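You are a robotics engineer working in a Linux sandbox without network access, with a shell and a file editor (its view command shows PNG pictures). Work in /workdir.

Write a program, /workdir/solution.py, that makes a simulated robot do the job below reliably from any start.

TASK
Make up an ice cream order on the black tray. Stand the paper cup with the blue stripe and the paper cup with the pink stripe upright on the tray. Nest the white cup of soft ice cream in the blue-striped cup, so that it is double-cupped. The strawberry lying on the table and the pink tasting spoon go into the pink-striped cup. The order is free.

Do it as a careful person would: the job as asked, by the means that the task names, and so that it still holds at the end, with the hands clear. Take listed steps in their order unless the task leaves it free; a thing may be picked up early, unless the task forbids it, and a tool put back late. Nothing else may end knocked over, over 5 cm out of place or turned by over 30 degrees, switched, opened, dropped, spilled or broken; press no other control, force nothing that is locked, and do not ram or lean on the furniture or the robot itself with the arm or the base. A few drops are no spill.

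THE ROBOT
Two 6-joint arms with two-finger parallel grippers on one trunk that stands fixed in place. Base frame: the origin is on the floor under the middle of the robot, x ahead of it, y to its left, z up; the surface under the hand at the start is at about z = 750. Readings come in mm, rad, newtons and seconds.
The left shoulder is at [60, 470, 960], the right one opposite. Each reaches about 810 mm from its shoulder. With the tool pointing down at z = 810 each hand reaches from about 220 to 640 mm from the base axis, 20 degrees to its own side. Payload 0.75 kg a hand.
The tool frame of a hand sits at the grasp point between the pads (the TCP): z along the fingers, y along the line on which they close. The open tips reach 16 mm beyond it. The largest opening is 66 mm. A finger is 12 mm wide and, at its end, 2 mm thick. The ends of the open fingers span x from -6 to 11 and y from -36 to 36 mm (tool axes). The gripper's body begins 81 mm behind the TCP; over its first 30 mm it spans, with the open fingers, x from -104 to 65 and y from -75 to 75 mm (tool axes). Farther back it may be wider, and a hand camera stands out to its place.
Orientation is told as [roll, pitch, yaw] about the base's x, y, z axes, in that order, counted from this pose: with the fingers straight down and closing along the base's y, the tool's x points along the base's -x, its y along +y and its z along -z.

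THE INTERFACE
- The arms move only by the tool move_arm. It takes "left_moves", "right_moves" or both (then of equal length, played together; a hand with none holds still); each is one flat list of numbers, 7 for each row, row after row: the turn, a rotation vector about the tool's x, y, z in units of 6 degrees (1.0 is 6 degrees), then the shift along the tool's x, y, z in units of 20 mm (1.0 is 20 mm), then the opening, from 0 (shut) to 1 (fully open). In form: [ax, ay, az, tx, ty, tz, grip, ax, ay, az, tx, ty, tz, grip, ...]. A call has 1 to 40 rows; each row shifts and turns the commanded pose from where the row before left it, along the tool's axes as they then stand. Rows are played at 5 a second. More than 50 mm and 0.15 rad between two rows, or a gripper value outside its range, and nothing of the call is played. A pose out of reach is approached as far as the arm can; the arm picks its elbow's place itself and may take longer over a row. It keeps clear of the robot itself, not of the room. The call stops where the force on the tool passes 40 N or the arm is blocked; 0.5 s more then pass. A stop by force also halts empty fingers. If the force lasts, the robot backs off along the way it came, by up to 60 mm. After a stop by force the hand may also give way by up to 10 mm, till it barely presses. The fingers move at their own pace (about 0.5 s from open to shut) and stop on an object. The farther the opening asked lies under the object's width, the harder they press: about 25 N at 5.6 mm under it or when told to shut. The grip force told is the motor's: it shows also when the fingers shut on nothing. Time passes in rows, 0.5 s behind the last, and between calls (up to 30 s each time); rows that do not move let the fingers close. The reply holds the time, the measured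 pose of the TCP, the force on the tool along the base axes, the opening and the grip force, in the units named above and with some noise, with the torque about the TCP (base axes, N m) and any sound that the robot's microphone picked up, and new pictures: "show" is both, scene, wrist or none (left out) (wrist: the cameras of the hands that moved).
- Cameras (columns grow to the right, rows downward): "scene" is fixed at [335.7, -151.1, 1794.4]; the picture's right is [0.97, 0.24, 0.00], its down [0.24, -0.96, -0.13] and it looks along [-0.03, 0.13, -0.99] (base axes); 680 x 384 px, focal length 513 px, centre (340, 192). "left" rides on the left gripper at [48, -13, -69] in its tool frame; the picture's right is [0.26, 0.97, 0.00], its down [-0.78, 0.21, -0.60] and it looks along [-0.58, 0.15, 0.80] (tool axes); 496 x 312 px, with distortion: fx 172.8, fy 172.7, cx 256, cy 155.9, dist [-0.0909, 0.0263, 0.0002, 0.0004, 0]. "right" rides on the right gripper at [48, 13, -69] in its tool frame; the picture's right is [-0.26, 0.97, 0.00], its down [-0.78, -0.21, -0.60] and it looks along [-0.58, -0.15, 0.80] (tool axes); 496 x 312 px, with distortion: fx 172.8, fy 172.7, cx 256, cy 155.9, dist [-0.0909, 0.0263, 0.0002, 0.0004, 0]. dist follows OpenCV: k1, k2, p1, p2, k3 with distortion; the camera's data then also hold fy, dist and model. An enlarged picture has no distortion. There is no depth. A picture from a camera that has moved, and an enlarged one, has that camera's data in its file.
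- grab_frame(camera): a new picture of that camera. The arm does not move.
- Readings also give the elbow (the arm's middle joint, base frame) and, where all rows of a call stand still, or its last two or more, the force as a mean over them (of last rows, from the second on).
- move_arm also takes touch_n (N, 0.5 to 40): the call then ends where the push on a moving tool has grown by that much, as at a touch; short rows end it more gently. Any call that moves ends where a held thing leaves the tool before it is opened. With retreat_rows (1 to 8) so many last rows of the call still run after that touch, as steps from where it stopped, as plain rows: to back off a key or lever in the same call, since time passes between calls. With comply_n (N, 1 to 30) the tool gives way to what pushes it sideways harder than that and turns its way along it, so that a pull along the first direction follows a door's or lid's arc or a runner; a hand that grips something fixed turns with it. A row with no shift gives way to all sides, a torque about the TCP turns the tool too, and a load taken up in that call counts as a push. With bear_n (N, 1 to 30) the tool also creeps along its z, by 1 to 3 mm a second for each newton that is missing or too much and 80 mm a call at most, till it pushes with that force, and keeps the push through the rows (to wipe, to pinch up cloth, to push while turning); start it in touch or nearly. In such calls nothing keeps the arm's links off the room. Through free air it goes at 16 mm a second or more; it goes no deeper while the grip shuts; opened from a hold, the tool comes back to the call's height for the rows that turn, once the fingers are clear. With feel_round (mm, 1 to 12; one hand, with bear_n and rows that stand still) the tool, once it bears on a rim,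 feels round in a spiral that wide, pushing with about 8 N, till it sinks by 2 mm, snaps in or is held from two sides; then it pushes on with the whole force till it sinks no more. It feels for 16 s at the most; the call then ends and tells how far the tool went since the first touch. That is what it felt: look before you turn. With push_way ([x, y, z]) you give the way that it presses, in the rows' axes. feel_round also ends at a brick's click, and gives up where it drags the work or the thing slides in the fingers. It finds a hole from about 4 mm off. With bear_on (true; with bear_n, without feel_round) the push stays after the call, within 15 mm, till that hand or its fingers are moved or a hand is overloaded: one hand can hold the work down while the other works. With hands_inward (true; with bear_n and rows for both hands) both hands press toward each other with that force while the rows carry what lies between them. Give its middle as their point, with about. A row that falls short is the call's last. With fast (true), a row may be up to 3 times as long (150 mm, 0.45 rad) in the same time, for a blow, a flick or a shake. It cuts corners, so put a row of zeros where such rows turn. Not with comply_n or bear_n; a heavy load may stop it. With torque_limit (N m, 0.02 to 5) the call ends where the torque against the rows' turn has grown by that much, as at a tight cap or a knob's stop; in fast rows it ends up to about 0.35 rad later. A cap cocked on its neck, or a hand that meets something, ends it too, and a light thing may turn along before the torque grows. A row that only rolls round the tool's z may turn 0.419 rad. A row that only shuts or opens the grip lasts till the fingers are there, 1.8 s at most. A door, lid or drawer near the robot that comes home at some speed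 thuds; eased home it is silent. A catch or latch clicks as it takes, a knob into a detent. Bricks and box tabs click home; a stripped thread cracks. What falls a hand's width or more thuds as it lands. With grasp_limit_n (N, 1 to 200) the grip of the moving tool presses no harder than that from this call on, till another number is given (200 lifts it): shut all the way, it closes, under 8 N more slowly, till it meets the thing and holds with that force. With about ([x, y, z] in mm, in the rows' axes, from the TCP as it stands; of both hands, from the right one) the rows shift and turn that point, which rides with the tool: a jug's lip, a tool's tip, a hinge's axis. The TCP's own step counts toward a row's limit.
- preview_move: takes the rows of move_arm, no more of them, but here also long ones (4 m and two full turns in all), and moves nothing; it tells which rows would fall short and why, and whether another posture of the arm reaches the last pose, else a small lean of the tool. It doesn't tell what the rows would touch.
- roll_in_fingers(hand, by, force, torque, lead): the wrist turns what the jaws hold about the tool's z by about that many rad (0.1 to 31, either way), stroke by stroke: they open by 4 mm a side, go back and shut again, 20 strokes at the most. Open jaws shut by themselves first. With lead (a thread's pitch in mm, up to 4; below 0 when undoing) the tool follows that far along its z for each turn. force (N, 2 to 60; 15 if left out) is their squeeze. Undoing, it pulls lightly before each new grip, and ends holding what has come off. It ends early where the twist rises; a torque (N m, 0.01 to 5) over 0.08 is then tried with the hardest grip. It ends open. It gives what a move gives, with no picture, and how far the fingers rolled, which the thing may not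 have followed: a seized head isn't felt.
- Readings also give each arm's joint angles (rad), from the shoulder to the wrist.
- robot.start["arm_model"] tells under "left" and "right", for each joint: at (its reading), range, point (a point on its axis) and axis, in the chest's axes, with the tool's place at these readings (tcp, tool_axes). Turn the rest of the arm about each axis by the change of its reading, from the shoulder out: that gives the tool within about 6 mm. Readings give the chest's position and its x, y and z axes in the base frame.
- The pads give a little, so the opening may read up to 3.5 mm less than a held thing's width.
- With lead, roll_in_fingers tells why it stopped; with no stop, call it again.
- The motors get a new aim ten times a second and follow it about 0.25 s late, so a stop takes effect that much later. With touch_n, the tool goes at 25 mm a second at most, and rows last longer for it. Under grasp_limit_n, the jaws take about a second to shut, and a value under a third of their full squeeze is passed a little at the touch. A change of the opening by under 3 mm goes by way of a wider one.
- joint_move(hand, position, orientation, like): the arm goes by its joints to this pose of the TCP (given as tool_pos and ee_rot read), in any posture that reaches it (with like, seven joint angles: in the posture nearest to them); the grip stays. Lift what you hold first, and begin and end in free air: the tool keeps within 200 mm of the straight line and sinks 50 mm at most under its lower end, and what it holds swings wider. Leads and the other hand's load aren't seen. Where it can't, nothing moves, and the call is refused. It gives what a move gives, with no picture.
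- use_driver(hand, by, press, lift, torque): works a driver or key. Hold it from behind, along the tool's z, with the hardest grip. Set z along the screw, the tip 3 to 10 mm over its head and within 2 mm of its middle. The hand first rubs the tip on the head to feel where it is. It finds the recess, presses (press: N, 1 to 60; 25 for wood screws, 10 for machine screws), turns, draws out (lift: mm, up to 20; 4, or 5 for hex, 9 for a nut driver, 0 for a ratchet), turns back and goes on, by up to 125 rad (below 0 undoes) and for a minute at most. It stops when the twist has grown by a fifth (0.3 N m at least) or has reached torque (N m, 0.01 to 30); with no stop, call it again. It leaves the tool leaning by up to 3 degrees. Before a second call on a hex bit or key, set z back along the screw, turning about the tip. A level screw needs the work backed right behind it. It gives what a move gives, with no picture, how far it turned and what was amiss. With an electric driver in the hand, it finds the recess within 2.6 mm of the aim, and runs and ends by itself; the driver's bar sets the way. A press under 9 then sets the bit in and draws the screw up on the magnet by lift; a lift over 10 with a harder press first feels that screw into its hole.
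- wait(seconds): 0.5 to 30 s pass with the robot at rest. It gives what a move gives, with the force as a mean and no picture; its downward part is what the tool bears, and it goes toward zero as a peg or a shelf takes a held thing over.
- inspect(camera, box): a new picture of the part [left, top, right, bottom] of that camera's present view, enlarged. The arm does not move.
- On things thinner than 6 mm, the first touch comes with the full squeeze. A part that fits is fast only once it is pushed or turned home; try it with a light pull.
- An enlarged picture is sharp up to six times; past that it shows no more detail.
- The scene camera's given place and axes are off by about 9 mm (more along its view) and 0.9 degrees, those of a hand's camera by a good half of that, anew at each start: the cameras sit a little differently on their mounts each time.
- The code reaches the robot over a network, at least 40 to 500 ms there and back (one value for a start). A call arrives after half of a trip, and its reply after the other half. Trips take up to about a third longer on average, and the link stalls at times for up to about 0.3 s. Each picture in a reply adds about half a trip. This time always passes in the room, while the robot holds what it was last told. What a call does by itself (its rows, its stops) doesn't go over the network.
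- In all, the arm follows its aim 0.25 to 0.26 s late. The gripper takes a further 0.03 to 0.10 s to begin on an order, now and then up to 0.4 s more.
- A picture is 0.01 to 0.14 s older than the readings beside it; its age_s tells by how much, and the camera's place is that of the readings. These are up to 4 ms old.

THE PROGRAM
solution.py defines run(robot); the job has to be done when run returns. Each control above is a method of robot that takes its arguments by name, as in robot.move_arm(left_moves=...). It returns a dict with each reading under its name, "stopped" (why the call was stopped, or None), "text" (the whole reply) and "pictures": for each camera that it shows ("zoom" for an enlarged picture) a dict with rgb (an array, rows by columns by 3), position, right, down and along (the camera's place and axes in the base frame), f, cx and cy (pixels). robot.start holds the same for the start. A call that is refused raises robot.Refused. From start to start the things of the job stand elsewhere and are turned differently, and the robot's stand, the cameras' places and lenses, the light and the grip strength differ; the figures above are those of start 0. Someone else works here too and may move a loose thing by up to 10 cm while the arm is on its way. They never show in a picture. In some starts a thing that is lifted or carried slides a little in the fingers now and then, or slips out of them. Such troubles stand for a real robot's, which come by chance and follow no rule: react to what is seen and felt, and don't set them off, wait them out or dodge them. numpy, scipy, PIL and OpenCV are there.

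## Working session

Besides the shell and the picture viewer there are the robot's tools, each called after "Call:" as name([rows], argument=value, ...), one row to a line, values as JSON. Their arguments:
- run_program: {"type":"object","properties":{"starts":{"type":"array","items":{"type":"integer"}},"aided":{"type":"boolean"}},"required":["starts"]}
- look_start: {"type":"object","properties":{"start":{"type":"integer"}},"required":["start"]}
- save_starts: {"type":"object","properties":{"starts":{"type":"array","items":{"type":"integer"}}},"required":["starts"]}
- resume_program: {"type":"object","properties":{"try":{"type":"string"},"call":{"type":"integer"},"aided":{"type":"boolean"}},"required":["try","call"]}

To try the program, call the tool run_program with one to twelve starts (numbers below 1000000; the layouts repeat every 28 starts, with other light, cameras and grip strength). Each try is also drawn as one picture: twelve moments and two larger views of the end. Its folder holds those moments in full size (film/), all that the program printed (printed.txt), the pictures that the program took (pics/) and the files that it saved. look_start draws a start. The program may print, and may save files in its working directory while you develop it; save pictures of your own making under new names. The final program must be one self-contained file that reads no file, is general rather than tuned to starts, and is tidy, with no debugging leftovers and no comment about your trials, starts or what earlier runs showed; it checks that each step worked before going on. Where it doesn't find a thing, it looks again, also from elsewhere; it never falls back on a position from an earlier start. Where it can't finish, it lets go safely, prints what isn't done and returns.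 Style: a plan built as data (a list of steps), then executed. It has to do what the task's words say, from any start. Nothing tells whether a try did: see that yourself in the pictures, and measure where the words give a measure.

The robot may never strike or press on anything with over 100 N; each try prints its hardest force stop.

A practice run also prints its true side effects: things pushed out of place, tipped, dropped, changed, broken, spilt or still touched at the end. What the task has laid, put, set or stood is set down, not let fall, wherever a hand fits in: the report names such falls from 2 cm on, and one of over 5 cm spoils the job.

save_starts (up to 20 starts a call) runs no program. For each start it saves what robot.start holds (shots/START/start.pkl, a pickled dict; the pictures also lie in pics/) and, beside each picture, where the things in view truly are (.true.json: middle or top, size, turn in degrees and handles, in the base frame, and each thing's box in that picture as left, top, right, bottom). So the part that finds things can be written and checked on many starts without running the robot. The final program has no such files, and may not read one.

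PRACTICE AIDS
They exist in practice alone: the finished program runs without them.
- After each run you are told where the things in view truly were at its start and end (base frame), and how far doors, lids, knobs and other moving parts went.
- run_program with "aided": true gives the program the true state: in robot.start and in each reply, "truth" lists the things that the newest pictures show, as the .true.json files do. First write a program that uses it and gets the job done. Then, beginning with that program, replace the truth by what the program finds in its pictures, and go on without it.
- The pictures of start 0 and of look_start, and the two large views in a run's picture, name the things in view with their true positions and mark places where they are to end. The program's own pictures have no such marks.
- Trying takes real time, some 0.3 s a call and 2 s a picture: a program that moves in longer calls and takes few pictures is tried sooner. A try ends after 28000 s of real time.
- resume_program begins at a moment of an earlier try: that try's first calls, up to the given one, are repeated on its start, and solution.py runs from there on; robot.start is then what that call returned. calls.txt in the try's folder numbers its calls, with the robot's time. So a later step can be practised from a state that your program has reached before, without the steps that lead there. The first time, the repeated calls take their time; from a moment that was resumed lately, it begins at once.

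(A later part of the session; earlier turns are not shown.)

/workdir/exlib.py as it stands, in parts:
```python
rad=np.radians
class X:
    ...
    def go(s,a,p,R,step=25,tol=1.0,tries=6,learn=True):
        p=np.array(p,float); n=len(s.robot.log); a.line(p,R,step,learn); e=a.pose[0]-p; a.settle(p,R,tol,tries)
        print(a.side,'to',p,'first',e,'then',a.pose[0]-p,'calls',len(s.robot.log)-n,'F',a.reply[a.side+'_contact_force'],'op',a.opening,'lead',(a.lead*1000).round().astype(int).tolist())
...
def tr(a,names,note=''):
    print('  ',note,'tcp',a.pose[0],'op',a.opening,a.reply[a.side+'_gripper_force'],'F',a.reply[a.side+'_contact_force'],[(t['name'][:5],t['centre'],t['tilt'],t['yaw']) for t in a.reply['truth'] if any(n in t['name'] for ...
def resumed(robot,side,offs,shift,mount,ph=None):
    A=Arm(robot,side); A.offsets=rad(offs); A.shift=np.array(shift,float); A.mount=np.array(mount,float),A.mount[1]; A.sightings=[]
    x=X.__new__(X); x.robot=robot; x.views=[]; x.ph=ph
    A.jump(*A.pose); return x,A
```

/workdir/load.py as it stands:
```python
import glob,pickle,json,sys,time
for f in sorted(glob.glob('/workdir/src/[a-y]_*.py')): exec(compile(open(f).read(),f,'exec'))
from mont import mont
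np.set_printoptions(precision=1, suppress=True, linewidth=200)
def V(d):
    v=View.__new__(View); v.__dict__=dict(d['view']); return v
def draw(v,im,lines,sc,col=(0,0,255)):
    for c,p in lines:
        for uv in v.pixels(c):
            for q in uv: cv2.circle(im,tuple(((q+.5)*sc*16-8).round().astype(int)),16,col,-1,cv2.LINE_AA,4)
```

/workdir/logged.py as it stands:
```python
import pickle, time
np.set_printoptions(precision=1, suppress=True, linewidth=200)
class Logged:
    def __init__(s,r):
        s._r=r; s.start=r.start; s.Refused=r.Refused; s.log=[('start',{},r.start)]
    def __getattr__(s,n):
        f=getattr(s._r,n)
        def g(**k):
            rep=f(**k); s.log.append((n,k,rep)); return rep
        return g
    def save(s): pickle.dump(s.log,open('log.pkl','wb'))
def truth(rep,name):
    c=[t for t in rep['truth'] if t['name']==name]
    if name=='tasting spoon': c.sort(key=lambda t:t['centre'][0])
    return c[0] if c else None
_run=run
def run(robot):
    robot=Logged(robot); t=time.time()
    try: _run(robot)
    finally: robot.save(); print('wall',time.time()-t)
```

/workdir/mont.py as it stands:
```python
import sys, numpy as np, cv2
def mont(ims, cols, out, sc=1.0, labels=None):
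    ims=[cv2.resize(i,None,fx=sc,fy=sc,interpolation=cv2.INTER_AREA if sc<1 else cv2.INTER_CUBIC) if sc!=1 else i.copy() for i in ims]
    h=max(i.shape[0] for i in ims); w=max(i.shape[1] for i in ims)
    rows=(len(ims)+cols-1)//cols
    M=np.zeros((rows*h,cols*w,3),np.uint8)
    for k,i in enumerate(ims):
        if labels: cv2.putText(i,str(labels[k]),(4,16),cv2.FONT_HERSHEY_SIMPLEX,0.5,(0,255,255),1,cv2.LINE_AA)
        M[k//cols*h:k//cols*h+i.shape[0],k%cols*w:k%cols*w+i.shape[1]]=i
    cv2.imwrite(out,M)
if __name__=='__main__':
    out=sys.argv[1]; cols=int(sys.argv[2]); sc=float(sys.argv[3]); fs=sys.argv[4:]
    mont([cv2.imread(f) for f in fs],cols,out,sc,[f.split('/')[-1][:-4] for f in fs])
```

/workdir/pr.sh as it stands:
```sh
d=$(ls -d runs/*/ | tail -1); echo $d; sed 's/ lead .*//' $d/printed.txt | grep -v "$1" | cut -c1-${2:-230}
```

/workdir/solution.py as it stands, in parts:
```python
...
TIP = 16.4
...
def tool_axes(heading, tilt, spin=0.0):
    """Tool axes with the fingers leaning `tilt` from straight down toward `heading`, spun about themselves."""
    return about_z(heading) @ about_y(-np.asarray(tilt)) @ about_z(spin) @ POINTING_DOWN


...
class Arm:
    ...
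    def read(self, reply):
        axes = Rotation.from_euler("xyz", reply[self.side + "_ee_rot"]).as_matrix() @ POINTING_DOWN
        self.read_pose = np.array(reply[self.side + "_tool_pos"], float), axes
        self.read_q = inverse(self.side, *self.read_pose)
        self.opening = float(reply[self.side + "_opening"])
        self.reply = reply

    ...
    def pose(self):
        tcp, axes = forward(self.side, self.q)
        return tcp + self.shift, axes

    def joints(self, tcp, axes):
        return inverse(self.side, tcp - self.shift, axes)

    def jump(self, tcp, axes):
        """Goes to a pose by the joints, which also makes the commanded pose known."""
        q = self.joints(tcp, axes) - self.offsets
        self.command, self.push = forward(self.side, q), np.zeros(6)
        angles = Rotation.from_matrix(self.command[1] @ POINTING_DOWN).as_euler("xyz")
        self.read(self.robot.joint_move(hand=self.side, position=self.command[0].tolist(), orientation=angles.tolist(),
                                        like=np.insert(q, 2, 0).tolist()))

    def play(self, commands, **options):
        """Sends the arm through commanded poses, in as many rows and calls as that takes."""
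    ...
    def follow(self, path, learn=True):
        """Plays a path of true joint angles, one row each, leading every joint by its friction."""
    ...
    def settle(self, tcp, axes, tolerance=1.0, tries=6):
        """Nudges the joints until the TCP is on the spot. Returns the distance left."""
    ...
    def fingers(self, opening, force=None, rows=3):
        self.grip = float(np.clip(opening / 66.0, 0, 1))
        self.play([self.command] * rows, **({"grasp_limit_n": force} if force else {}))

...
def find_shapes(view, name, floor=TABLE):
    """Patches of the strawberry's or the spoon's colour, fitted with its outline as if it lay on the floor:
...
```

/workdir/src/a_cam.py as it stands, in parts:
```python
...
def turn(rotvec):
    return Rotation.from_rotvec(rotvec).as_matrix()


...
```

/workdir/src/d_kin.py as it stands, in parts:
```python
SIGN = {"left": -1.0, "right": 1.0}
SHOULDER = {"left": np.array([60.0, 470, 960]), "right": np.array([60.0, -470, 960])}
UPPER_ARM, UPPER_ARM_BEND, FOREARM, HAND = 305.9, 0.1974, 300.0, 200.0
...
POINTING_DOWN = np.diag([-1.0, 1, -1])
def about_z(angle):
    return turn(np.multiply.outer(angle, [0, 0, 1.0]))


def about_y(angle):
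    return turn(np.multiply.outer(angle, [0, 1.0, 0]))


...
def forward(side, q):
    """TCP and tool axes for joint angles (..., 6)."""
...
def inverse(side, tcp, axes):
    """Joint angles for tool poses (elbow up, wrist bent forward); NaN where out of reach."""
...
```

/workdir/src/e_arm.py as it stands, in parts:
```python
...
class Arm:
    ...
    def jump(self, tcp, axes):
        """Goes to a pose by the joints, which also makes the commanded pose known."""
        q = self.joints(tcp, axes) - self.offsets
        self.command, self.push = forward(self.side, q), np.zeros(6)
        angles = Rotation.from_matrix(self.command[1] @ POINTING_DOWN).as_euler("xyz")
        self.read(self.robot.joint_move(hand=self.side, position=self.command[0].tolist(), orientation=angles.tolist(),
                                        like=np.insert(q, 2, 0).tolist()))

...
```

View /workdir/w/m1.png

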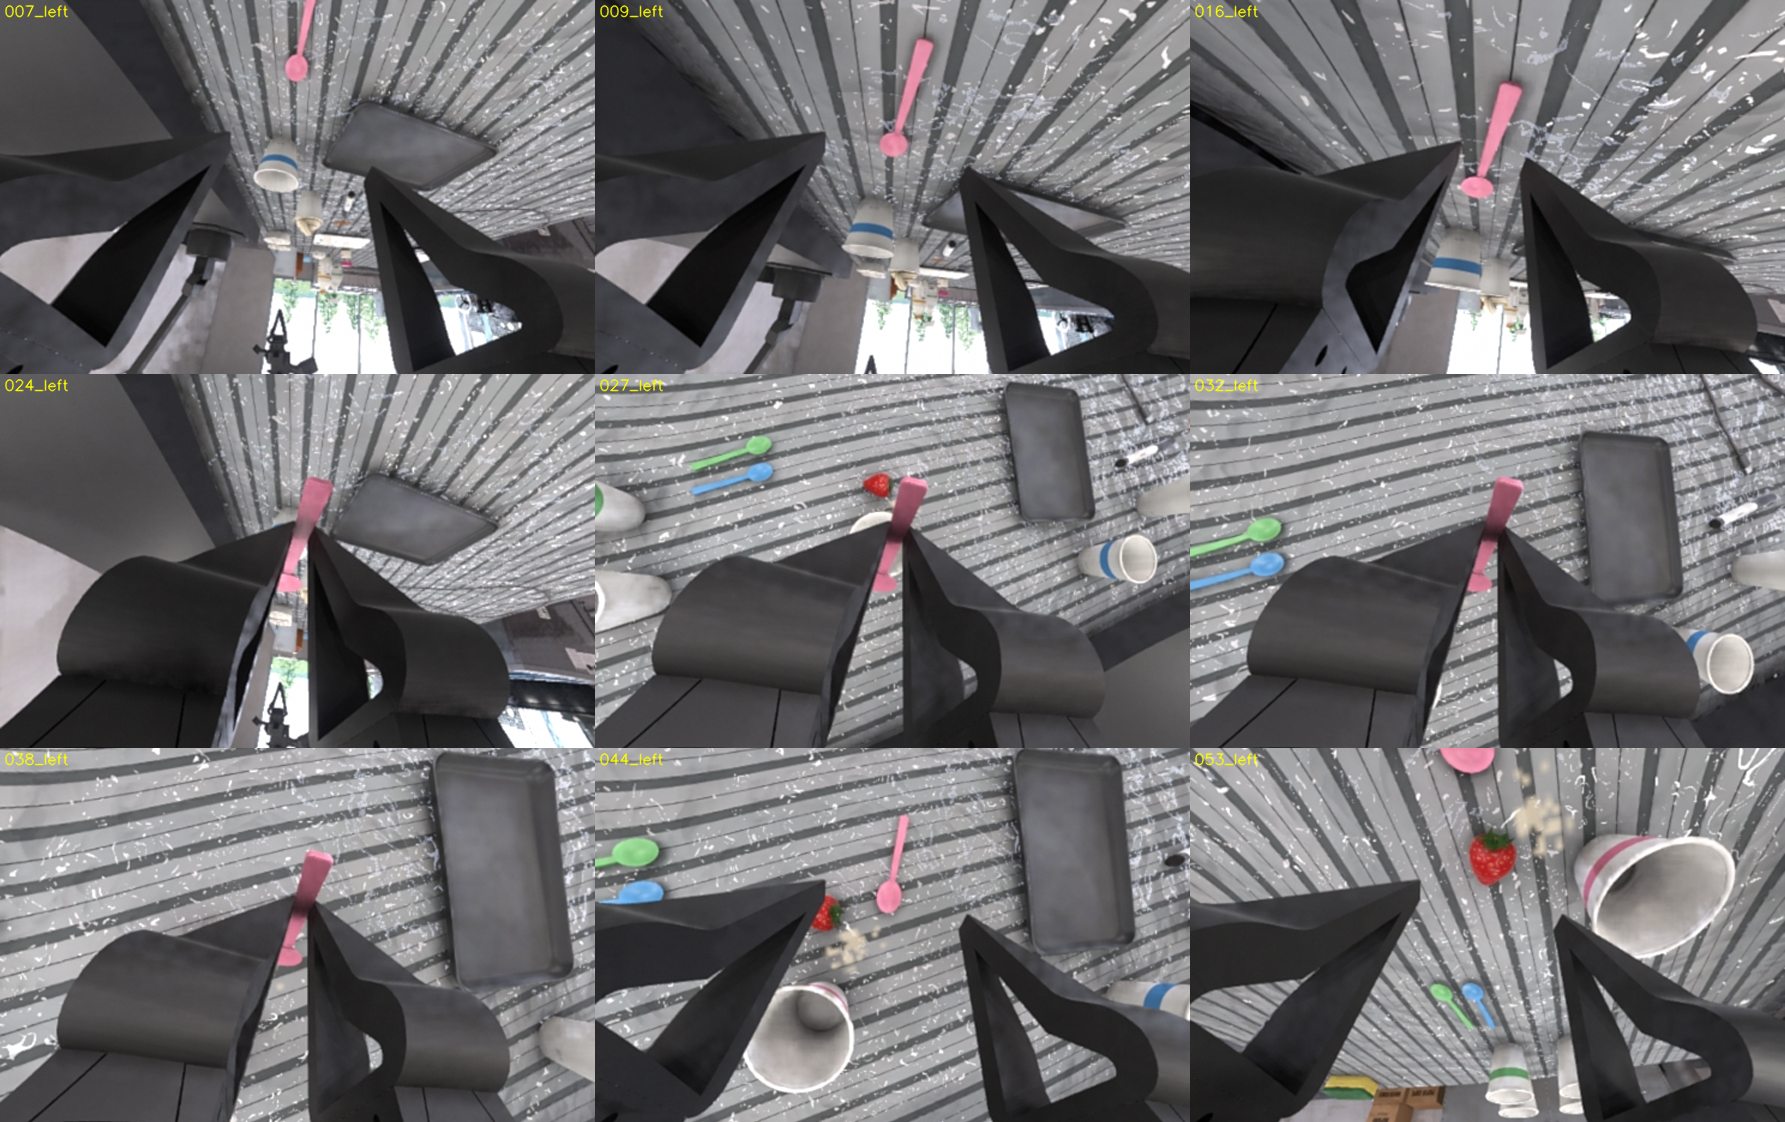

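```bash
cd /workdir; cat runs/009_start5/calls.txt | sed -n 15,60p | tr '\n' ';'; python - <<'E'
from load import *
L=pickle.load(open('runs/009_start5/log.pkl','rb'))
print(len(L)); print([(i,k.get('show')) for i,(n,k,r) in enumerate(L) if k.get('show')])
print(L[-1][2]['text'][:1500])
E
```

```text
15 26.3 s move_arm;16 27.4 s move_arm;17 31.0 s move_arm;18 32.3 s move_arm;19 35.0 s move_arm;20 36.0 s move_arm;21 43.3 s move_arm;22 44.2 s move_arm;23 49.5 s move_arm;24 50.4 s move_arm;25 51.4 s move_arm;26 52.4 s move_arm;27 54.7 s move_arm;28 55.7 s move_arm;29 57.9 s move_arm;30 58.9 s move_arm;31 60.0 s move_arm;32 63.4 s move_arm;33 65.4 s move_arm;34 68.0 s move_arm;35 69.0 s move_arm;36 71.4 s move_arm;37 80.3 s move_arm;38 85.7 s move_arm;39 86.7 s move_arm;40 88.5 s move_arm;41 89.4 s move_arm;42 92.0 s move_arm;43 96.0 s move_arm;44
[(6, 'wrist'), (8, 'wrist'), (14, 'wrist'), (20, 'wrist'), (22, 'wrist'), (26, 'wrist'), (31, 'wrist'), (35, 'wrist'), (41, 'wrist')]
clock: 96.0
left_tool_pos: [509.6, 220.1, 816.0]
left_ee_rot: [0.0, -0.019, 2.548]
left_contact_force: [3.0, -3.3, 5.7]
left_ft_torque: [0.32, 0.36, -0.06]
left_opening: 50.0
left_gripper_force: 0.0
left_joint angles: [0.508, 0.738, 0.0, 1.265, -0.002, 1.155, 3.056]
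left_elbow: [275.4, 349.0, 1144.2]
left hand out of reach, approached as far as the arm can: row 16 (row 16: joint 6 at its end (1 is at the shoulder); short by 2.0 mm and 0.087 rad)
right_tool_pos: [300.0, -499.7, 1046.3]
right_ee_rot: [0.004, 0.016, 0.0]
right_contact_force: [0.2, -0.3, 1.1]
right_ft_torque: [-0.01, 0.0, 0.02]
right_opening: 66.1
right_gripper_force: 0.1
right_joint angles: [-0.124, -0.375, 0.0, 1.997, 0.0, 1.538, -0.126]
right_elbow: [5.3, -462.5, 1256.9]
left joints allow a turn about the tool's z of: [6.109, 0.0]
chest position: [0.0, 0.0, 960.0]
chest axes: [[1.0, 0.0, 0.0], [0.0, 1.0, 0.0], [0.0, 0.0, 1.0]]
```

```bash
cd /workdir; cat > ex7.py <<'E'
def shape(v,name,near):
    c=[s for s in find_shapes(v,name) if np.linalg.norm(s[0][:2]-near[:2])<130]
    print('  ',name,[(s[0],round(np.degrees(s[1])),round(s[2],2)) for s in c]); return c[0]
def route(a,p,R):
    q0=a.q; q1=a.joints(np.array(p,float),R); n=int(np.abs(q1-q0).max()/0.07)+1
    a.follow(q0+(q1-q0)*np.arange(1,n+1)[:,None]/n); a.settle(np.array(p,float),R,2,1)
def run(robot):
    x,A=resumed(robot,'left',[0,-0.1,-0.4,0.2,-0.9,-1.0],[6.7,0,-0.5],[48.4,-9.8,-68.8])
    A.grip=0; A.lead=np.array([[-4, -37, -18, -3, -8, -3], [2, -2, 5, 2, 2, 0]])/1000
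    def tip(P,R): return P-R@[2.6,0,TIP]
    def pic(): A.play([A.command],show='wrist')
    c=np.array([429.5,243,750])
    h=rad(-30); T=rad(40); R=tool_axes(h,T,np.pi); f=np.array([np.cos(h),np.sin(h),0])
    x.go(A,tip(c+[0,0,170]-60*f,R),R,20,3,0); pic()
    x.go(A,tip(c+[0,0,170]+28*f,R),R,10,1.5,2); tr(A,'tasting')
    x.go(A,tip(c+[0,0,125]+22*f,R),R,10,1.5,1); tr(A,'tasting,pink')
    x.go(A,tip(c+[0,0,88]+20*f,R),R,5,1.5,1); pic(); tr(A,'tasting,pink')
    A.fingers(22); tr(A,'tasting,pink','open')
    x.go(A,tip(c+[0,0,88]+20*f,R)-50*R[:,2],R,10,3,0); tr(A,'tasting,pink'); A.fingers(66); pic()
    x.go(A,A.pose[0]+[0,0,60],R,20,3,0)
    b=np.array([521,216,765.]); yaw=rad(-117)
    R=tool_axes(yaw,rad(0),0); route(A,tip(b+[0,0,150],R),R); A.fingers(50)
    x.go(A,tip(b+[0,0,25],R),R,10,1,3); pic()
    x.go(A,tip(b+[0,0,-6],R),R,5,1,2); tr(A,'straw')
    A.fingers(0,6,8); tr(A,'straw','closed')
    x.go(A,tip(b+[0,0,10],R),R,5,1,0); tr(A,'straw','up')
    x.go(A,tip(b+[0,0,150],R),R,20,1,0); tr(A,'straw','up')
    R=tool_axes(h,0,0)
    route(A,tip(c+[0,0,150]-4*f,R),R); pic(); tr(A,'straw,pink,tasting')
    x.go(A,tip(c+[0,0,100]-4*f,R),R,10,1,3); pic(); tr(A,'straw,pink,tasting')
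    x.go(A,tip(c+[0,0,70]-4*f,R),R,5,1,2); tr(A,'straw,pink,tasting')
    x.go(A,tip(c+[0,0,58]-4*f,R),R,5,1,1); tr(A,'straw,pink,tasting')
    A.fingers(A.opening+5); tr(A,'straw,pink,tasting','open')
    x.go(A,tip(c+[0,0,130]-4*f,R),R,10,3,0); A.fingers(66); pic(); tr(A,'straw,pink,tasting','open')
    h=rad(-40); R=tool_axes(h,rad(35),0); f=np.array([np.cos(h),np.sin(h),0]); D=33
    def ctip(c,s,d): return tip(c+s*f+[0,0,71-d],R)
    route(A,ctip(c,-60,-60),R); pic()
    x.go(A,ctip(c,-50,D),R,10,1.5,2); tr(A,'straw,pink,tasting')
    x.go(A,ctip(c,3,D),R,5,1,2); tr(A,'straw,pink,tasting')
    A.fingers(0,6,8); tr(A,'straw,pink,tasting','closed')
    for up in (10,30,90):
        x.go(A,ctip(c,3,D-up),R,5,2,0); tr(A,'straw,pink,tasting',up)
    pic()
    t=np.array([522.,-30,754])
    x.go(A,ctip(t,3,D-90),R,15,2,1); tr(A,'straw,pink,tasting')
    for up in (20,8,4,1):
        x.go(A,ctip(t,3,D-up),R,4,1,1,False); tr(A,'straw,pink,tasting',up)
    A.fingers(66); tr(A,'straw,pink,tasting','open')
    x.go(A,ctip(t,-50,D),R,4,2,0); tr(A,'straw,pink,tasting'); pic()
E
python - <<'E'
import re
s=open('/workdir/exlib.py').read()
s=s.replace("if any(n in t['name'] for n in names.split(','))])","if any(n in t['name'] for n in names.split(',')) and t['centre'][1]<380])")
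s=s.replace("A.jump(*A.pose); return x,A","A.grip=0 if A.opening<64 else 1; A.jump(*A.pose); return x,A")
open('/workdir/exlib.py','w').write(s)
E
cat src/[a-f]_*.py exlib.py ex7.py logged.py > solution.py
```

```text
(no output)
```

Call:
resume_program(try="009_start5", call=22, aided=true)

```text
start 5: the program ran to its end; ended at 168 s after 68 calls; force stops 0; side effects: none; picture: runs/010_start5/film.png
truly, at the start (base frame, mm): blue striped paper cup middle [290.0, -112.0, 786.0], turned -124.0 degrees; serving tray middle [497.0, -92.0, 758.0], turned -104.0 degrees; small white ice cream cup middle [351.0, -297.0, 804.0], turned -80.0 degrees; pink striped paper cup middle [420.0, 245.0, 786.0], turned 86.0 degrees; strawberry middle [509.0, 219.0, 765.0], turned -117.0 degrees; tasting spoon middle [321.0, 75.0, 752.0], turned -100.0 degrees; tasting spoon middle [571.0, 403.0, 752.0], turned -89.0 degrees; tasting spoon middle [607.0, 395.0, 752.0], turned -85.0 degrees; marker pen middle [450.0, -320.0, 759.0], turned -85.0 degrees; paper cup middle [455.0, 540.0, 786.0], turned -40.0 degrees
truly, at the end (base frame, mm): blue striped paper cup middle [290.0, -112.0, 786.0], turned -124.0 degrees; serving tray middle [497.0, -92.0, 758.0], turned -104.0 degrees; small white ice cream cup middle [351.0, -297.0, 804.0], turned -80.0 degrees; pink striped paper cup middle [516.0, -39.0, 796.0], turned 82.0 degrees; strawberry middle [508.0, -36.0, 784.0], turned -68.0 degrees; tasting spoon middle [529.0, -65.0, 809.0], turned 109.0 degrees; sundae bowl middle [240.0, -670.0, 773.0], turned -90.0 degrees; marker pen middle [450.0, -320.0, 759.0], turned -85.0 degrees; data lead plug middle [528.0, -365.0, 753.0], turned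 -165.0 degrees; kitchen scale tare button middle [414.0, -745.0, 769.0], slid to -0.0 (shut 0.0, open 2.0); data lead plug middle [556.0, -552.0, 753.0], turned -140.0 degrees; kitchen scale middle [500.0, -690.0, 759.0], turned -90.0 degrees; tasting spoon middle [571.0, 403.0, 752.0], turned -89.0 degrees; tasting spoon middle [607.0, 395.0, 752.0], turned -85.0 degrees; sundae bowl middle [240.0, -805.0, 773.0], turned -90.0 degrees
truly, parts that move: kitchen scale tare button slides from 0 (shut) to 2 (open) mm: -0 at the start, -0 to -0 on the way, -0 at the end
0, 879.0], 1, 84.0), ('straw', [411.0, 245.0, 869.0], 61, -36.0), ('tasti', [432.0, 225.0, 897.0], 72, 152.0)]
left to [518.7 -27.3 896.9] first [ 0.3  2.6 -4.5] then [-0.8 -2.   0.6] calls 2 F [-19.3, 22.9, -1.6] op 47.9 lead [[-2, -37, -23, -12, -6, -2], [4, 1, 1, 4, 9, 8]]
    tcp [517.9 -29.2 897.5] op 47.9 5.1 F [-19.3, 22.9, -1.6] [('pink ', [513.0, -34.0, 891.0], 2, 89.0), ('straw', [502.0, -31.0, 882.0], 57, -29.0), ('tasti', [527.0, -50.0, 908.0], 69, 157.0)]
left to [518.7 -27.3 826.9] first [-0.3  1.4 -4.4] then [-1.5  1.5 -8. ] calls 2 F [9.9, -12.9, -2.4] op 47.9 lead [[-2, -37, -23, -12, -6, -2], [4, 1, 1, 4, 9, 8]]
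   20 tcp [517.2 -25.7 818.9] op 47.9 4.8 F [9.9, -12.9, -2.4] [('pink ', [511.0, -30.0, 812.0], 2, 89.0), ('straw', [501.0, -28.0, 803.0], 56, -29.0), ('tasti', [526.0, -47.0, 830.0], 69, 158.0)]
left to [518.7 -27.3 814.9] first [ 0.7 -0.8 -2.1] then [ 0.5 -0.3 -3.1] calls 2 F [11.0, -12.7, -1.4] op 47.9 lead [[-2, -37, -23, -12, -6, -2], [4, 1, 1, 4, 9, 8]]
   8 tcp [519.2 -27.5 811.8] op 47.9 4.9 F [11.0, -12.7, -1.4] [('pink ', [514.0, -32.0, 805.0], 2, 89.0), ('straw', [503.0, -30.0, 796.0], 57, -29.0), ('tasti', [528.0, -49.0, 822.0], 69, 157.0)]
left to [518.7 -27.3 810.9] first [ 0.2  0.6 -0.8] then [-0.2  1.  -2.3] calls 2 F [5.8, -7.8, -0.4] op 47.9 lead [[-2, -37, -23, -12, -6, -2], [4, 1, 1, 4, 9, 8]]
   4 tcp [518.5 -26.3 808.6] op 47.9 5.2 F [5.8, -7.8, -0.4] [('pink ', [513.0, -31.0, 802.0], 2, 89.0), ('straw', [502.0, -28.0, 793.0], 56, -29.0), ('tasti', [527.0, -47.0, 819.0], 69, 157.0)]
left to [518.7 -27.3 807.9] first [-0.1  0.6  0.4] then [-0.1  0.6  0.4] calls 1 F [-2.3, 1.8, 4.3] op 47.9 lead [[-2, -37, -23, -12, -6, -2], [4, 1, 1, 4, 9, 8]]
   1 tcp [518.6 -26.7 808.3] op 47.9 5.1 F [-2.3, 1.8, 4.3] [('pink ', [513.0, -31.0, 802.0], 2, 89.0), ('straw', [503.0, -29.0, 793.0], 57, -29.0), ('tasti', [527.0, -48.0, 819.0], 69, 157.0)]
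   open tcp [518.9 -26.5 808.3] op 66.2 0.1 F [1.6, -1.7, -0.6] [('pink ', [513.0, -34.0, 800.0], 5, 93.0), ('straw', [502.0, -35.0, 790.0], 61, -44.0), ('tasti', [528.0, -52.0, 818.0], 70, 152.0)]
left to [478.1   6.8 806.9] first [-2.1  1.5 -8.7] then [-2.1  1.5 -8.7] calls 1 F [15.0, -17.6, -7.9] op 66.2 lead [[-2, -42, -23, -12, -6, -2], [3, 1, 0, 4, 9, 11]]
    tcp [476.    8.3 798.2] op 66.2 0.2 F [15.0, -17.6, -7.9] [('pink ', [516.0, -39.0, 796.0], 22, 82.0), ('straw', [508.0, -36.0, 784.0], 59, -68.0), ('tasti', [529.0, -65.0, 809.0], 65, 109.0)]
wall 245.47735595703125
```

```bash
cd /workdir; bash pr.sh xxxx 290 | head -60; ls runs/010_start5/pics | grep png | tr '\n' ' '; python mont.py w/m1.png 3 1.2 $(ls runs/010_start5/pics/*left.png | tail -9)
```

```text
runs/010_start5/
left to [366.7 279.3 930.9] first [-0.2 -0.3  2.8] then [-0.2 -0.3  2.8] calls 1 F [12.5, -6.7, -2.4] op 7.9
left to [442.9 235.3 930.9] first [-0.2  0.3  2.7] then [ 0.3  0.  -0.3] calls 2 F [-12.5, 6.0, -0.4] op 7.9
    tcp [443.2 235.3 930.6] op 7.9 17.5 F [-12.5, 6.0, -0.4] [('tasti', [433.0, 235.0, 896.0], 64, 151.0)]
left to [437.7 238.3 885.9] first [-0.6  0.5 -1.2] then [-0.6  0.5 -1.2] calls 1 F [1.3, -2.6, 6.6] op 7.9
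    tcp [437.1 238.7 884.7] op 7.9 17.3 F [1.3, -2.6, 6.6] [('pink ', [420.0, 245.0, 786.0], 0, 86.0), ('tasti', [426.0, 238.0, 850.0], 64, 151.0)]
left to [436.  239.3 848.9] first [-0.3 -1.5  0.4] then [-1.6  1.2 -2.2] calls 2 F [1.9, 0.7, 3.4] op 7.9
    tcp [434.1 240.8 846.3] op 7.9 17.8 F [1.5, 0.4, 3.7] [('pink ', [420.0, 245.0, 786.0], 0, 86.0), ('tasti', [422.0, 241.0, 811.0], 64, 151.0)]
   open tcp [433.9 240.4 846.2] op 21.5 0.0 F [1.7, -0.5, -0.3] [('pink ', [420.0, 245.0, 786.0], 0, 86.0), ('tasti', [429.0, 238.0, 797.0], 56, 151.0)]
left to [408.1 255.3 887.2] first [-6.2  3.7 -4.5] then [-6.2  3.7 -4.5] calls 1 F [6.6, -0.1, -7.0] op 21.5
    tcp [401.9 259.  882.7] op 21.5 0.1 F [6.6, -0.1, -7.0] [('pink ', [420.0, 245.0, 786.0], 0, 86.0), ('tasti', [429.0, 238.0, 797.0], 56, 151.0)]
left to [402.  259.4 942.9] first [ 1.8 -0.1  2.2] then [ 1.8 -0.1  2.2] calls 1 F [0.0, -1.8, -10.4] op 66.0
left to [519.8 213.7 806.4] first [ 1.6  4.3 -2.7] then [-0.4  1.4 -3. ] calls 4 F [-2.5, 0.1, -6.8] op 50.2
left to [519.8 213.7 775.4] first [ 0.3  2.9 -0.8] then [ 0.6 -0.6 -1.7] calls 3 F [10.0, -5.3, -1.2] op 50.2
    tcp [520.4 213.1 773.7] op 50.2 0.0 F [10.0, -5.3, -1.2] [('straw', [509.0, 219.0, 765.0], 0, -117.0)]
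   closed tcp [520.5 213.1 773.9] op 32.0 3.6 F [-0.6, 0.3, -0.1] [('straw', [510.0, 219.0, 765.0], 0, -117.0)]
left to [519.8 213.7 791.4] first [ -1.1   5.3 -11.9] then [ -1.1   5.3 -11.9] calls 1 F [-1.5, 1.5, -9.1] op 32.0
   up tcp [518.7 219.  779.5] op 32.0 4.3 F [-1.5, 1.5, -9.1] [('straw', [508.0, 225.0, 771.0], 2, -117.0)]
left to [519.8 213.7 931.4] first [-0.4  0.  -6.6] then [-0.4  0.  -6.6] calls 1 F [0.7, -0.1, -8.9] op 32.0
   up tcp [519.4 213.7 924.8] op 32.0 3.7 F [0.7, -0.1, -8.9] [('straw', [510.0, 219.0, 916.0], 0, -117.0)]
    tcp [427.7 242.9 917.1] op 32.0 3.9 F [8.2, -4.2, -4.1] [('pink ', [419.0, 245.0, 786.0], 0, 86.0), ('straw', [412.0, 246.0, 908.0], 0, -30.0), ('tasti', [427.0, 238.0, 797.0], 56, 149.0)]
left to [428.3 243.7 866.4] first [-0.6 -0.8  0.1] then [-1.   0.4 -1.6] calls 4 F [-11.0, 5.9, -1.2] op 32.0
    tcp [427.7 244.2 865.1] op 32.0 4.0 F [-11.2, 7.0, -1.4] [('pink ', [419.0, 245.0, 786.0], 0, 86.0), ('straw', [411.0, 248.0, 856.0], 0, -30.0), ('tasti', [427.0, 238.0, 797.0], 56, 149.0)]
left to [428.3 243.7 836.4] first [0.5 0.9 0.6] then [ 0.2 -0.2 -1.2] calls 3 F [-14.8, 9.4, 2.0] op 32.0
    tcp [428.5 243.5 835.2] op 32.0 4.1 F [-14.8, 9.4, 2.0] [('pink ', [419.0, 245.0, 786.0], 0, 86.0), ('straw', [412.0, 247.0, 826.0], 0, -30.0), ('tasti', [427.0, 238.0, 797.0], 56, 149.0)]
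left to [428.3 243.7 824.4] first [-1.4 -1.  -1.4] then [ 0.1  1.5 -2.4] calls 2 F [-14.1, 8.0, 1.2] op 32.0
    tcp [428.4 245.2 822. ] op 32.0 3.9 F [-14.1, 8.0, 1.2] [('pink ', [419.0, 245.0, 786.0], 0, 86.0), ('straw', [412.0, 249.0, 813.0], 1, -30.0), ('tasti', [427.0, 238.0, 797.0], 55, 149.0)]
   open tcp [428.5 245.4 822.2] op 37.5 0.0 F [-3.4, 1.9, -1.2] [('pink ', [419.0, 245.0, 786.0], 0, 85.0), ('straw', [412.0, 249.0, 807.0], 7, -22.0), ('tasti', [428.0, 237.0, 798.0], 57, 150.0)]
left to [428.3 243.7 896.4] first [1.6 0.2 1.2] then [1.6 0.2 1.2] calls 1 F [-0.8, 1.3, -10.3] op 37.5
   open tcp [430.  243.5 898.1] op 66.0 0.1 F [-3.1, 0.9, -1.1] [('pink ', [419.0, 245.0, 786.0], 0, 85.0), ('straw', [412.0, 249.0, 806.0], 7, -22.0), ('tasti', [428.0, 236.0, 798.0], 58, 149.0)]
left to [385.6 279.8 802.9] first [ 2.3 -0.9  1.4] then [ 0.4  0.2 -0.6] calls 2 F [1.2, -1.5, 4.7] op 66.0
    tcp [386.  280.  802.3] op 66.0 0.0 F [1.2, -1.5, 4.7] [('pink ', [419.0, 245.0, 786.0], 0, 85.0), ('straw', [412.0, 249.0, 806.0], 7, -22.0), ('tasti', [428.0, 236.0, 798.0], 58, 149.0)]
left to [426.2 245.7 802.9] first [ 1.6 -0.6  1.4] then [ 0.1  0.6 -0.5] calls 2 F [-0.8, -1.6, 1.3] op 66.0
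    tcp [426.3 246.4 802.5] op 66.0 0.1 F [-0.8, -1.6, 1.3] [('pink ', [419.0, 245.0, 786.0], 0, 85.0), ('straw', [412.0, 249.0, 806.0], 7, -22.0), ('tasti', [428.0, 236.0, 798.0], 58, 149.0)]
   closed tcp [424.1 246.3 801.2] op 52.9 4.0 F [0.1, -0.1, 2.5] [('pink ', [417.0, 244.0, 786.0], 0, 85.0), ('straw', [407.0, 247.0, 776.0], 61, -37.0), ('tasti', [428.0, 226.0, 803.0], 71, 152.0)]
left to [426.2 245.7 812.9] first [ 0.1 -1.4 -0.1] then [ 0.1 -1.4 -0.1] calls 1 F [2.8, 0.6, -4.5] op 51.4
   10 tcp [426.3 244.4 812.9] op 51.4 3.3 F [2.8, 0.6, -4.5] [('pink ', [420.0, 241.0, 798.0], 1, 84.0), ('straw', [410.0, 244.0, 789.0], 61, -36.0), ('tasti', [431.0, 223.0, 816.0], 71, 151.0)]
left to [426.2 245.7 832.9] first [ 0.5 -1.8  1.3] then [ 0.5 -1.8  1.3] calls 1 F [0.8, -2.5, -6.3] op 51.4
   30 tcp [426.7 244.  834.2] op 51.4 3.6 F [0.8, -2.5, -6.3] [('pink ', [420.0, 241.0, 820.0], 1, 84.0), ('straw', [411.0, 244.0, 810.0], 61, -35.0), ('tasti', [432.0, 223.0, 838.0], 72, 153.0)]
left to [426.2 245.7 892.9] first [-0.2  0.5  0.1] then [-0.2  0.5  0.1] calls 1 F [-0.8, -0.8, -11.5] op 51.4
   90 tcp [426.  246.2 893. ] op 51.4 4.3 F [-0.8, -0.8, -11.5] [('pink ', [420.0, 242.0, 879.0], 1, 84.0), ('straw', [411.0, 245.0, 869.0], 61, -36.0), ('tasti', [432.0, 225.0, 897.0], 72, 152.0)]
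left to [518.7 -27.3 896.9] first [ 0.3  2.6 -4.5] then [-0.8 -2.   0.6] calls 2 F [-19.3, 22.9, -1.6] op 47.9
    tcp [517.9 -29.2 897.5] op 47.9 5.1 F [-19.3, 22.9, -1.6] [('pink ', [513.0, -34.0, 891.0], 2, 89.0), ('straw', [502.0, -31.0, 882.0], 57, -29.0), ('tasti', [527.0, -50.0, 908.0], 69, 157.0)]
left to [518.7 -27.3 826.9] first [-0.3  1.4 -4.4] then [-1.5  1.5 -8. ] calls 2 F [9.9, -12.9, -2.4] op 47.9
   20 tcp [517.2 -25.7 818.9] op 47.9 4.8 F [9.9, -12.9, -2.4] [('pink ', [511.0, -30.0, 812.0], 2, 89.0), ('straw', [501.0, -28.0, 803.0], 56, -29.0), ('tasti', [526.0, -47.0, 830.0], 69, 158.0)]
left to [518.7 -27.3 814.9] first [ 0.7 -0.8 -2.1] then [ 0.5 -0.3 -3.1] calls 2 F [11.0, -12.7, -1.4] op 47.9
   8 tcp [519.2 -27.5 811.8] op 47.9 4.9 F [11.0, -12.7, -1.4] [('pink ', [514.0, -32.0, 805.0], 2, 89.0), ('straw', [503.0, -30.0, 796.0], 57, -29.0), ('tasti', [528.0, -49.0, 822.0], 69, 157.0)]
left to [518.7 -27.3 810.9] first [ 0.2  0.6 -0.8] then [-0.2  1.  -2.3] calls 2 F [5.8, -7.8, -0.4] op 47.9
   4 tcp [518.5 -26.3 808.6] op 47.9 5.2 F [5.8, -7.8, -0.4] [('pink ', [513.0, -31.0, 802.0], 2, 89.0), ('straw', [502.0, -28.0, 793.0], 56, -29.0), ('tasti', [527.0, -47.0, 819.0], 69, 157.0)]
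left to [518.7 -27.3 807.9] first [-0.1  0.6  0.4] then [-0.1  0.6  0.4] calls 1 F [-2.3, 1.8, 4.3] op 47.9
   1 tcp [518.6 -26.7 808.3] op 47.9 5.1 F [-2.3, 1.8, 4.3] [('pink ', [513.0, -31.0, 802.0], 2, 89.0), ('straw', [503.0, -29.0, 793.0], 57, -29.0), ('tasti', [527.0, -48.0, 819.0], 69, 157.0)]
   open tcp [518.9 -26.5 808.3] op 66.2 0.1 F [1.6, -1.7, -0.6] [('pink ', [513.0, -34.0, 800.0], 5, 93.0), ('straw', [502.0, -35.0, 790.0], 61, -44.0), ('tasti', [528.0, -52.0, 818.0], 70, 152.0)]
left to [478.1   6.8 806.9] first [-2.1  1.5 -8.7] then [-2.1  1.5 -8.7] calls 1 F [15.0, -17.6, -7.9] op 66.2
    tcp [476.    8.3 798.2] op 66.2 0.2 F [15.0, -17.6, -7.9] [('pink ', [516.0, -39.0, 796.0], 22, 82.0), ('straw', [508.0, -36.0, 784.0], 59, -68.0), ('tasti', [529.0, -65.0, 809.0], 65, 109.0)]
wall 245.47735595703125
029_left.png 032_left.png 040_left.png 045_left.png 055_left.png 067_left.png 073_left.png 084_left.png 088_left.png 099_left.png 114_left.png 
```

View /workdir/w/m1.png

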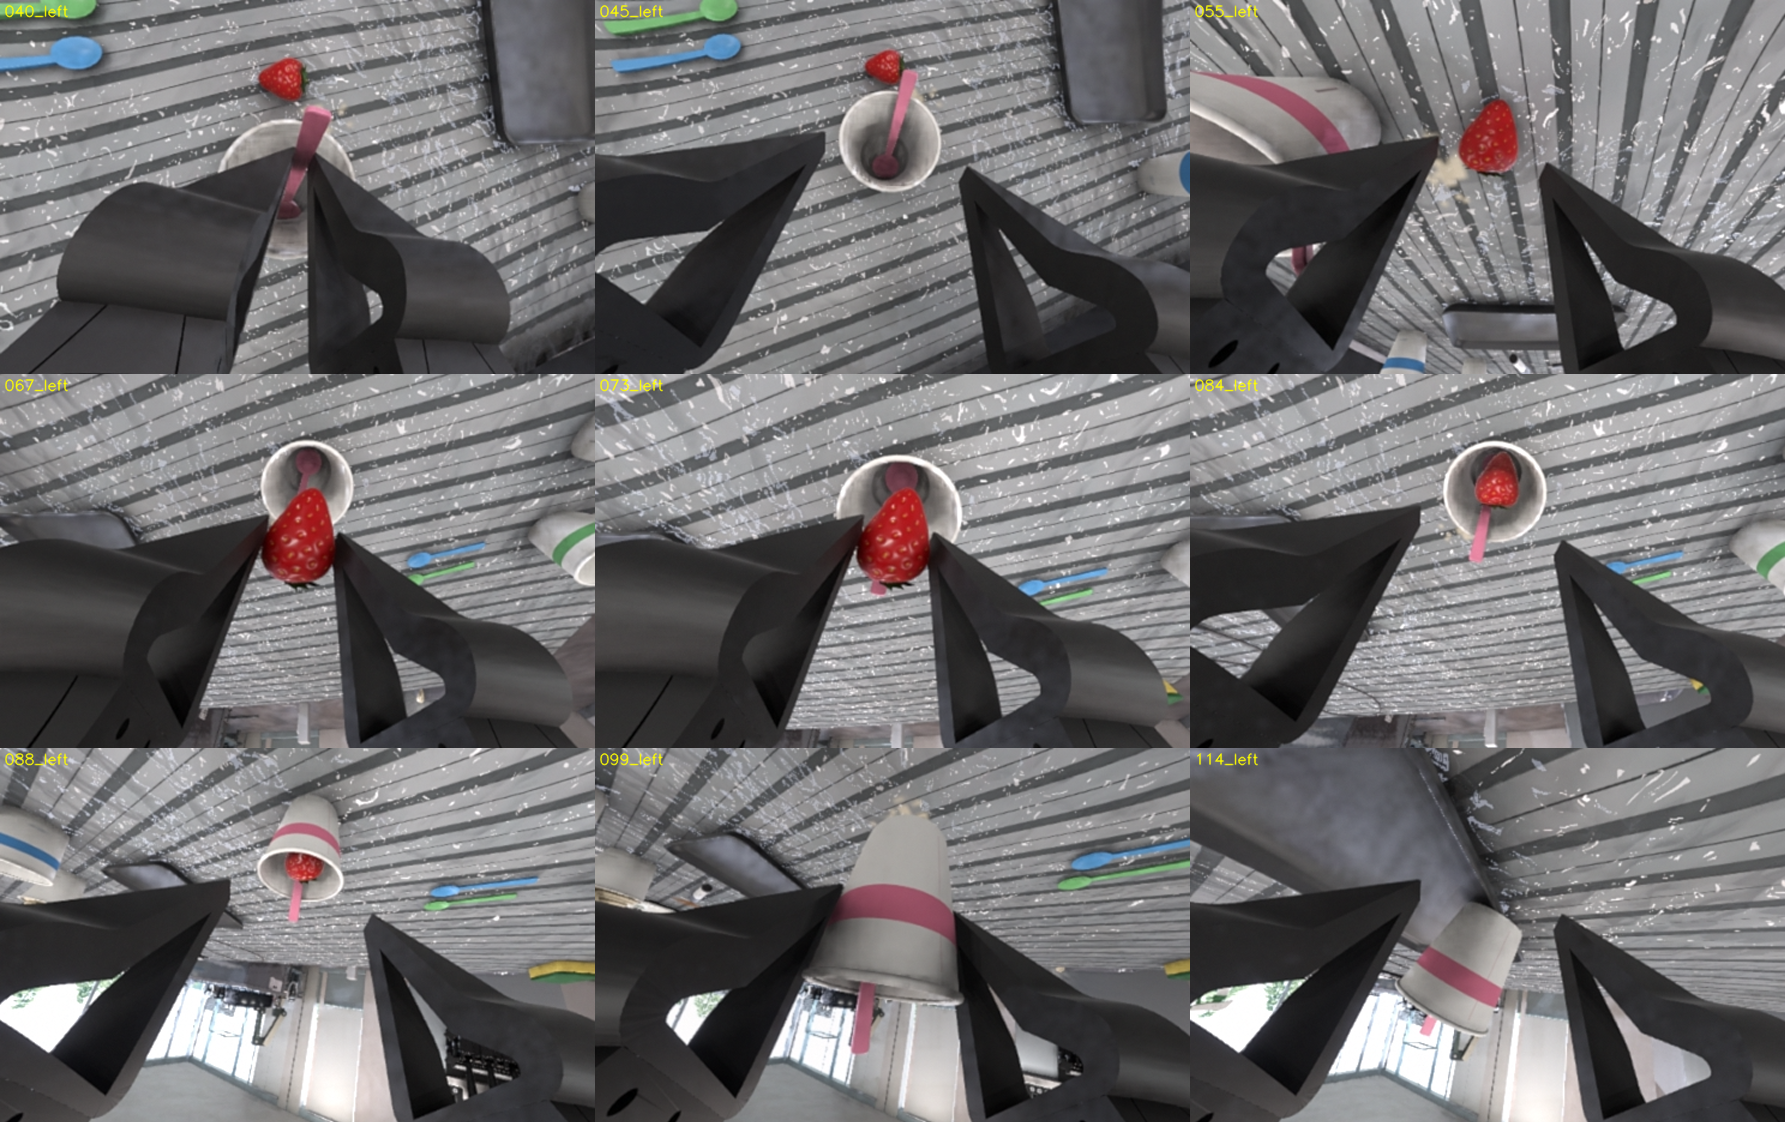

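View /workdir/runs/010_start5/film.png

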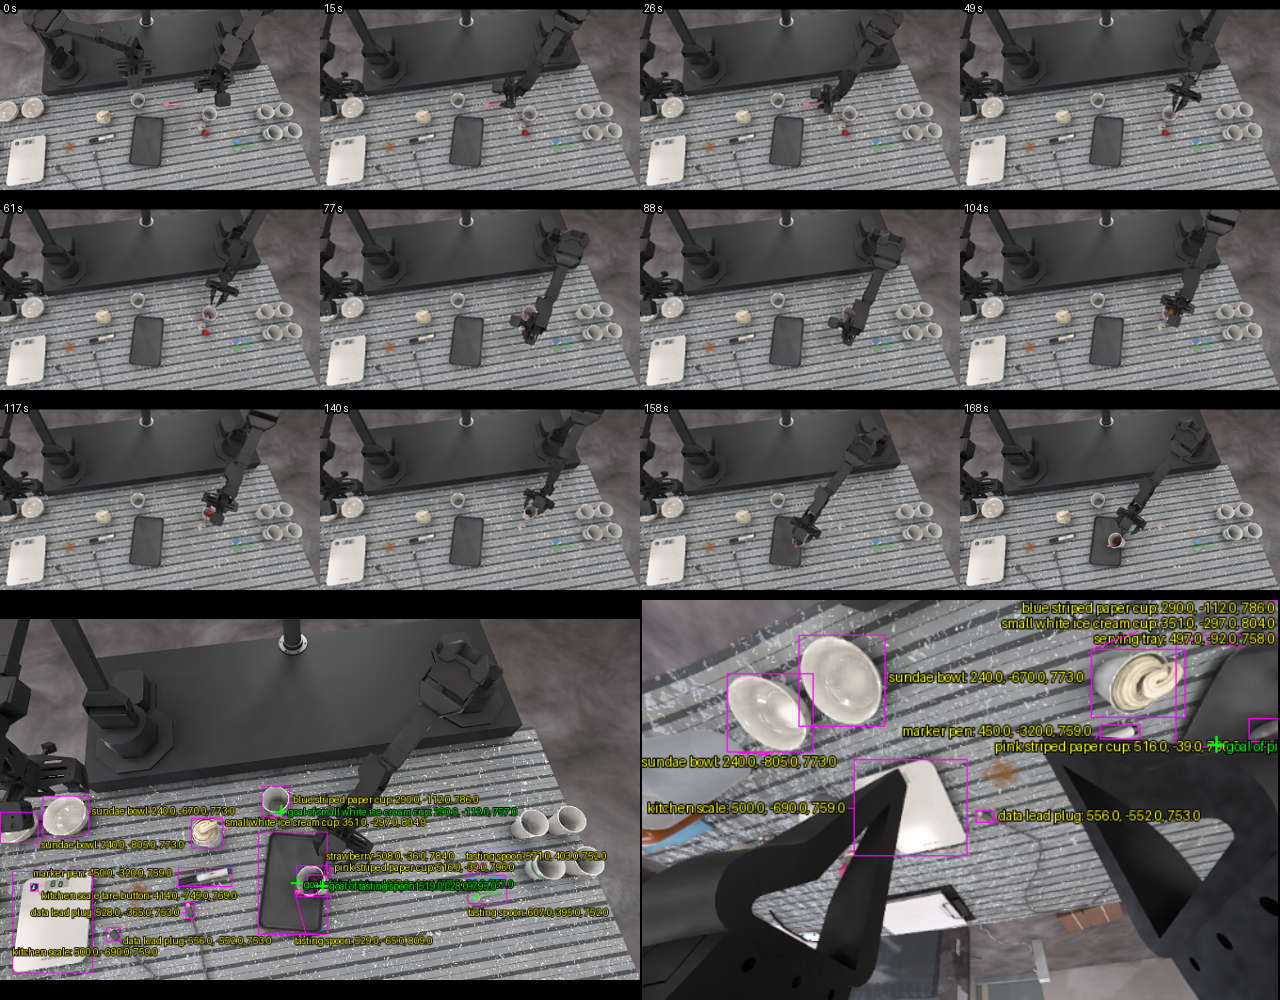

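```bash
cd /workdir; cat > fric.py <<'E'
from load import *
import os
def replay(L):
    cmd={}; prev={}; out=[]
    for n,k,r in L:
        if 'left_tool_pos' not in r: continue
        for side in ('left','right'):
            ax=Rotation.from_euler('xyz',r[side+'_ee_rot']).as_matrix()@POINTING_DOWN; pose=np.array(r[side+'_tool_pos'],float),ax
            q=inverse(side,*pose)
            if n=='joint_move' and k['hand']==side:
                cmd[side]=np.array(k['position']),Rotation.from_euler('xyz',k['orientation']).as_matrix()@POINTING_DOWN
            elif n=='move_arm' and side+'_moves' in k and side in cmd:
                p,R=cmd[side]; qs=[inverse(side,p,R)]
                for row in np.reshape(k[side+'_moves'],(-1,7)):
                    p=p+R@row[3:6]*20; R=R@turn(np.radians(row[:3]*6)); qs.append(inverse(side,p,R))
                cmd[side]=p,R; qs=np.array(qs)
                if r['stopped'] or 'out of reach' in r['text']: cmd[side]=pose
                else: out.append(dict(side=side,q=q,trail=qs[-1]-q,dq=q-prev[side],last=qs[-1]-qs[-2],n=len(qs)-1,op=r[side+'_opening']))
            prev[side]=q
    return out
D=[]
for f in sorted(glob.glob('runs/*/log.pkl')):
    for d in replay(pickle.load(open(f,'rb'))): d['run']=f.split('/')[1]; D.append(d)
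pickle.dump(D,open('w/fric.pkl','wb'))
import matplotlib; matplotlib.use('Agg'); import matplotlib.pyplot as plt
fig,ax=plt.subplots(2,3,figsize=(18,10))
keys=sorted({(d['run'].split('_')[1],d['side']) for d in D})
for j in range(6):
    for kk,key in enumerate(keys):
        X=[];Y=[];C=[]
        for d in D:
            if (d['run'].split('_')[1],d['side'])!=key or abs(d['dq'][j])<0.006 or d['last'][j]*d['dq'][j]<=0: continue
            q=d['q']; tcp,R=forward(d['side'],q); a=q[1]+UPPER_ARM_BEND; b=q[1]+q[2]
            hd=about_z(SIGN[d['side']]*q[0])[:,0]; h=R[:,2]@hd
            x=[0,306*np.sin(a)+0.8*300*np.sin(b)+0.3*200*h,300*np.sin(b)+0.4*200*h,0,0,0][j] if j in(1,2) else (np.linalg.norm((tcp-SHOULDER[d['side']])[:2]) if j==0 else (np.cross(R[:,2],[0,0,-1])@((about_z(SIGN[d['side']]*q[0])@about_y(b))[:,2]*SIGN[d['side']] if j==3 else (about_z(SIGN[d['side']]*q[0])@about_y(b)@about_z(SIGN[d['side']]*q[3]))[:,1] if j==4 else R[:,2]) if j<5 else R[2,1]))
            X.append(x);Y.append(d['trail'][j]*1000);C.append(d['dq'][j]>0)
        X,Y,C=map(np.array,(X,Y,C))
        if len(X):
            ax.flat[j].plot(X[C],Y[C],'^',color=f'C{kk}',label=str(key)); ax.flat[j].plot(X[~C],Y[~C],'v',color=f'C{kk}',mfc='none')
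    ax.flat[j].grid(); ax.flat[j].set_title(str(j))
ax.flat[0].legend(); plt.tight_layout(); plt.savefig('w/m1.png',dpi=90)
E
python fric.py
```

```text
Traceback (most recent call last):
  File "/workdir/fric.py", line 25, in <module>
    import matplotlib; matplotlib.use('Agg'); import matplotlib.pyplot as plt
    ^^^^^^^^^^^^^^^^^
ModuleNotFoundError: No module named 'matplotlib'
```

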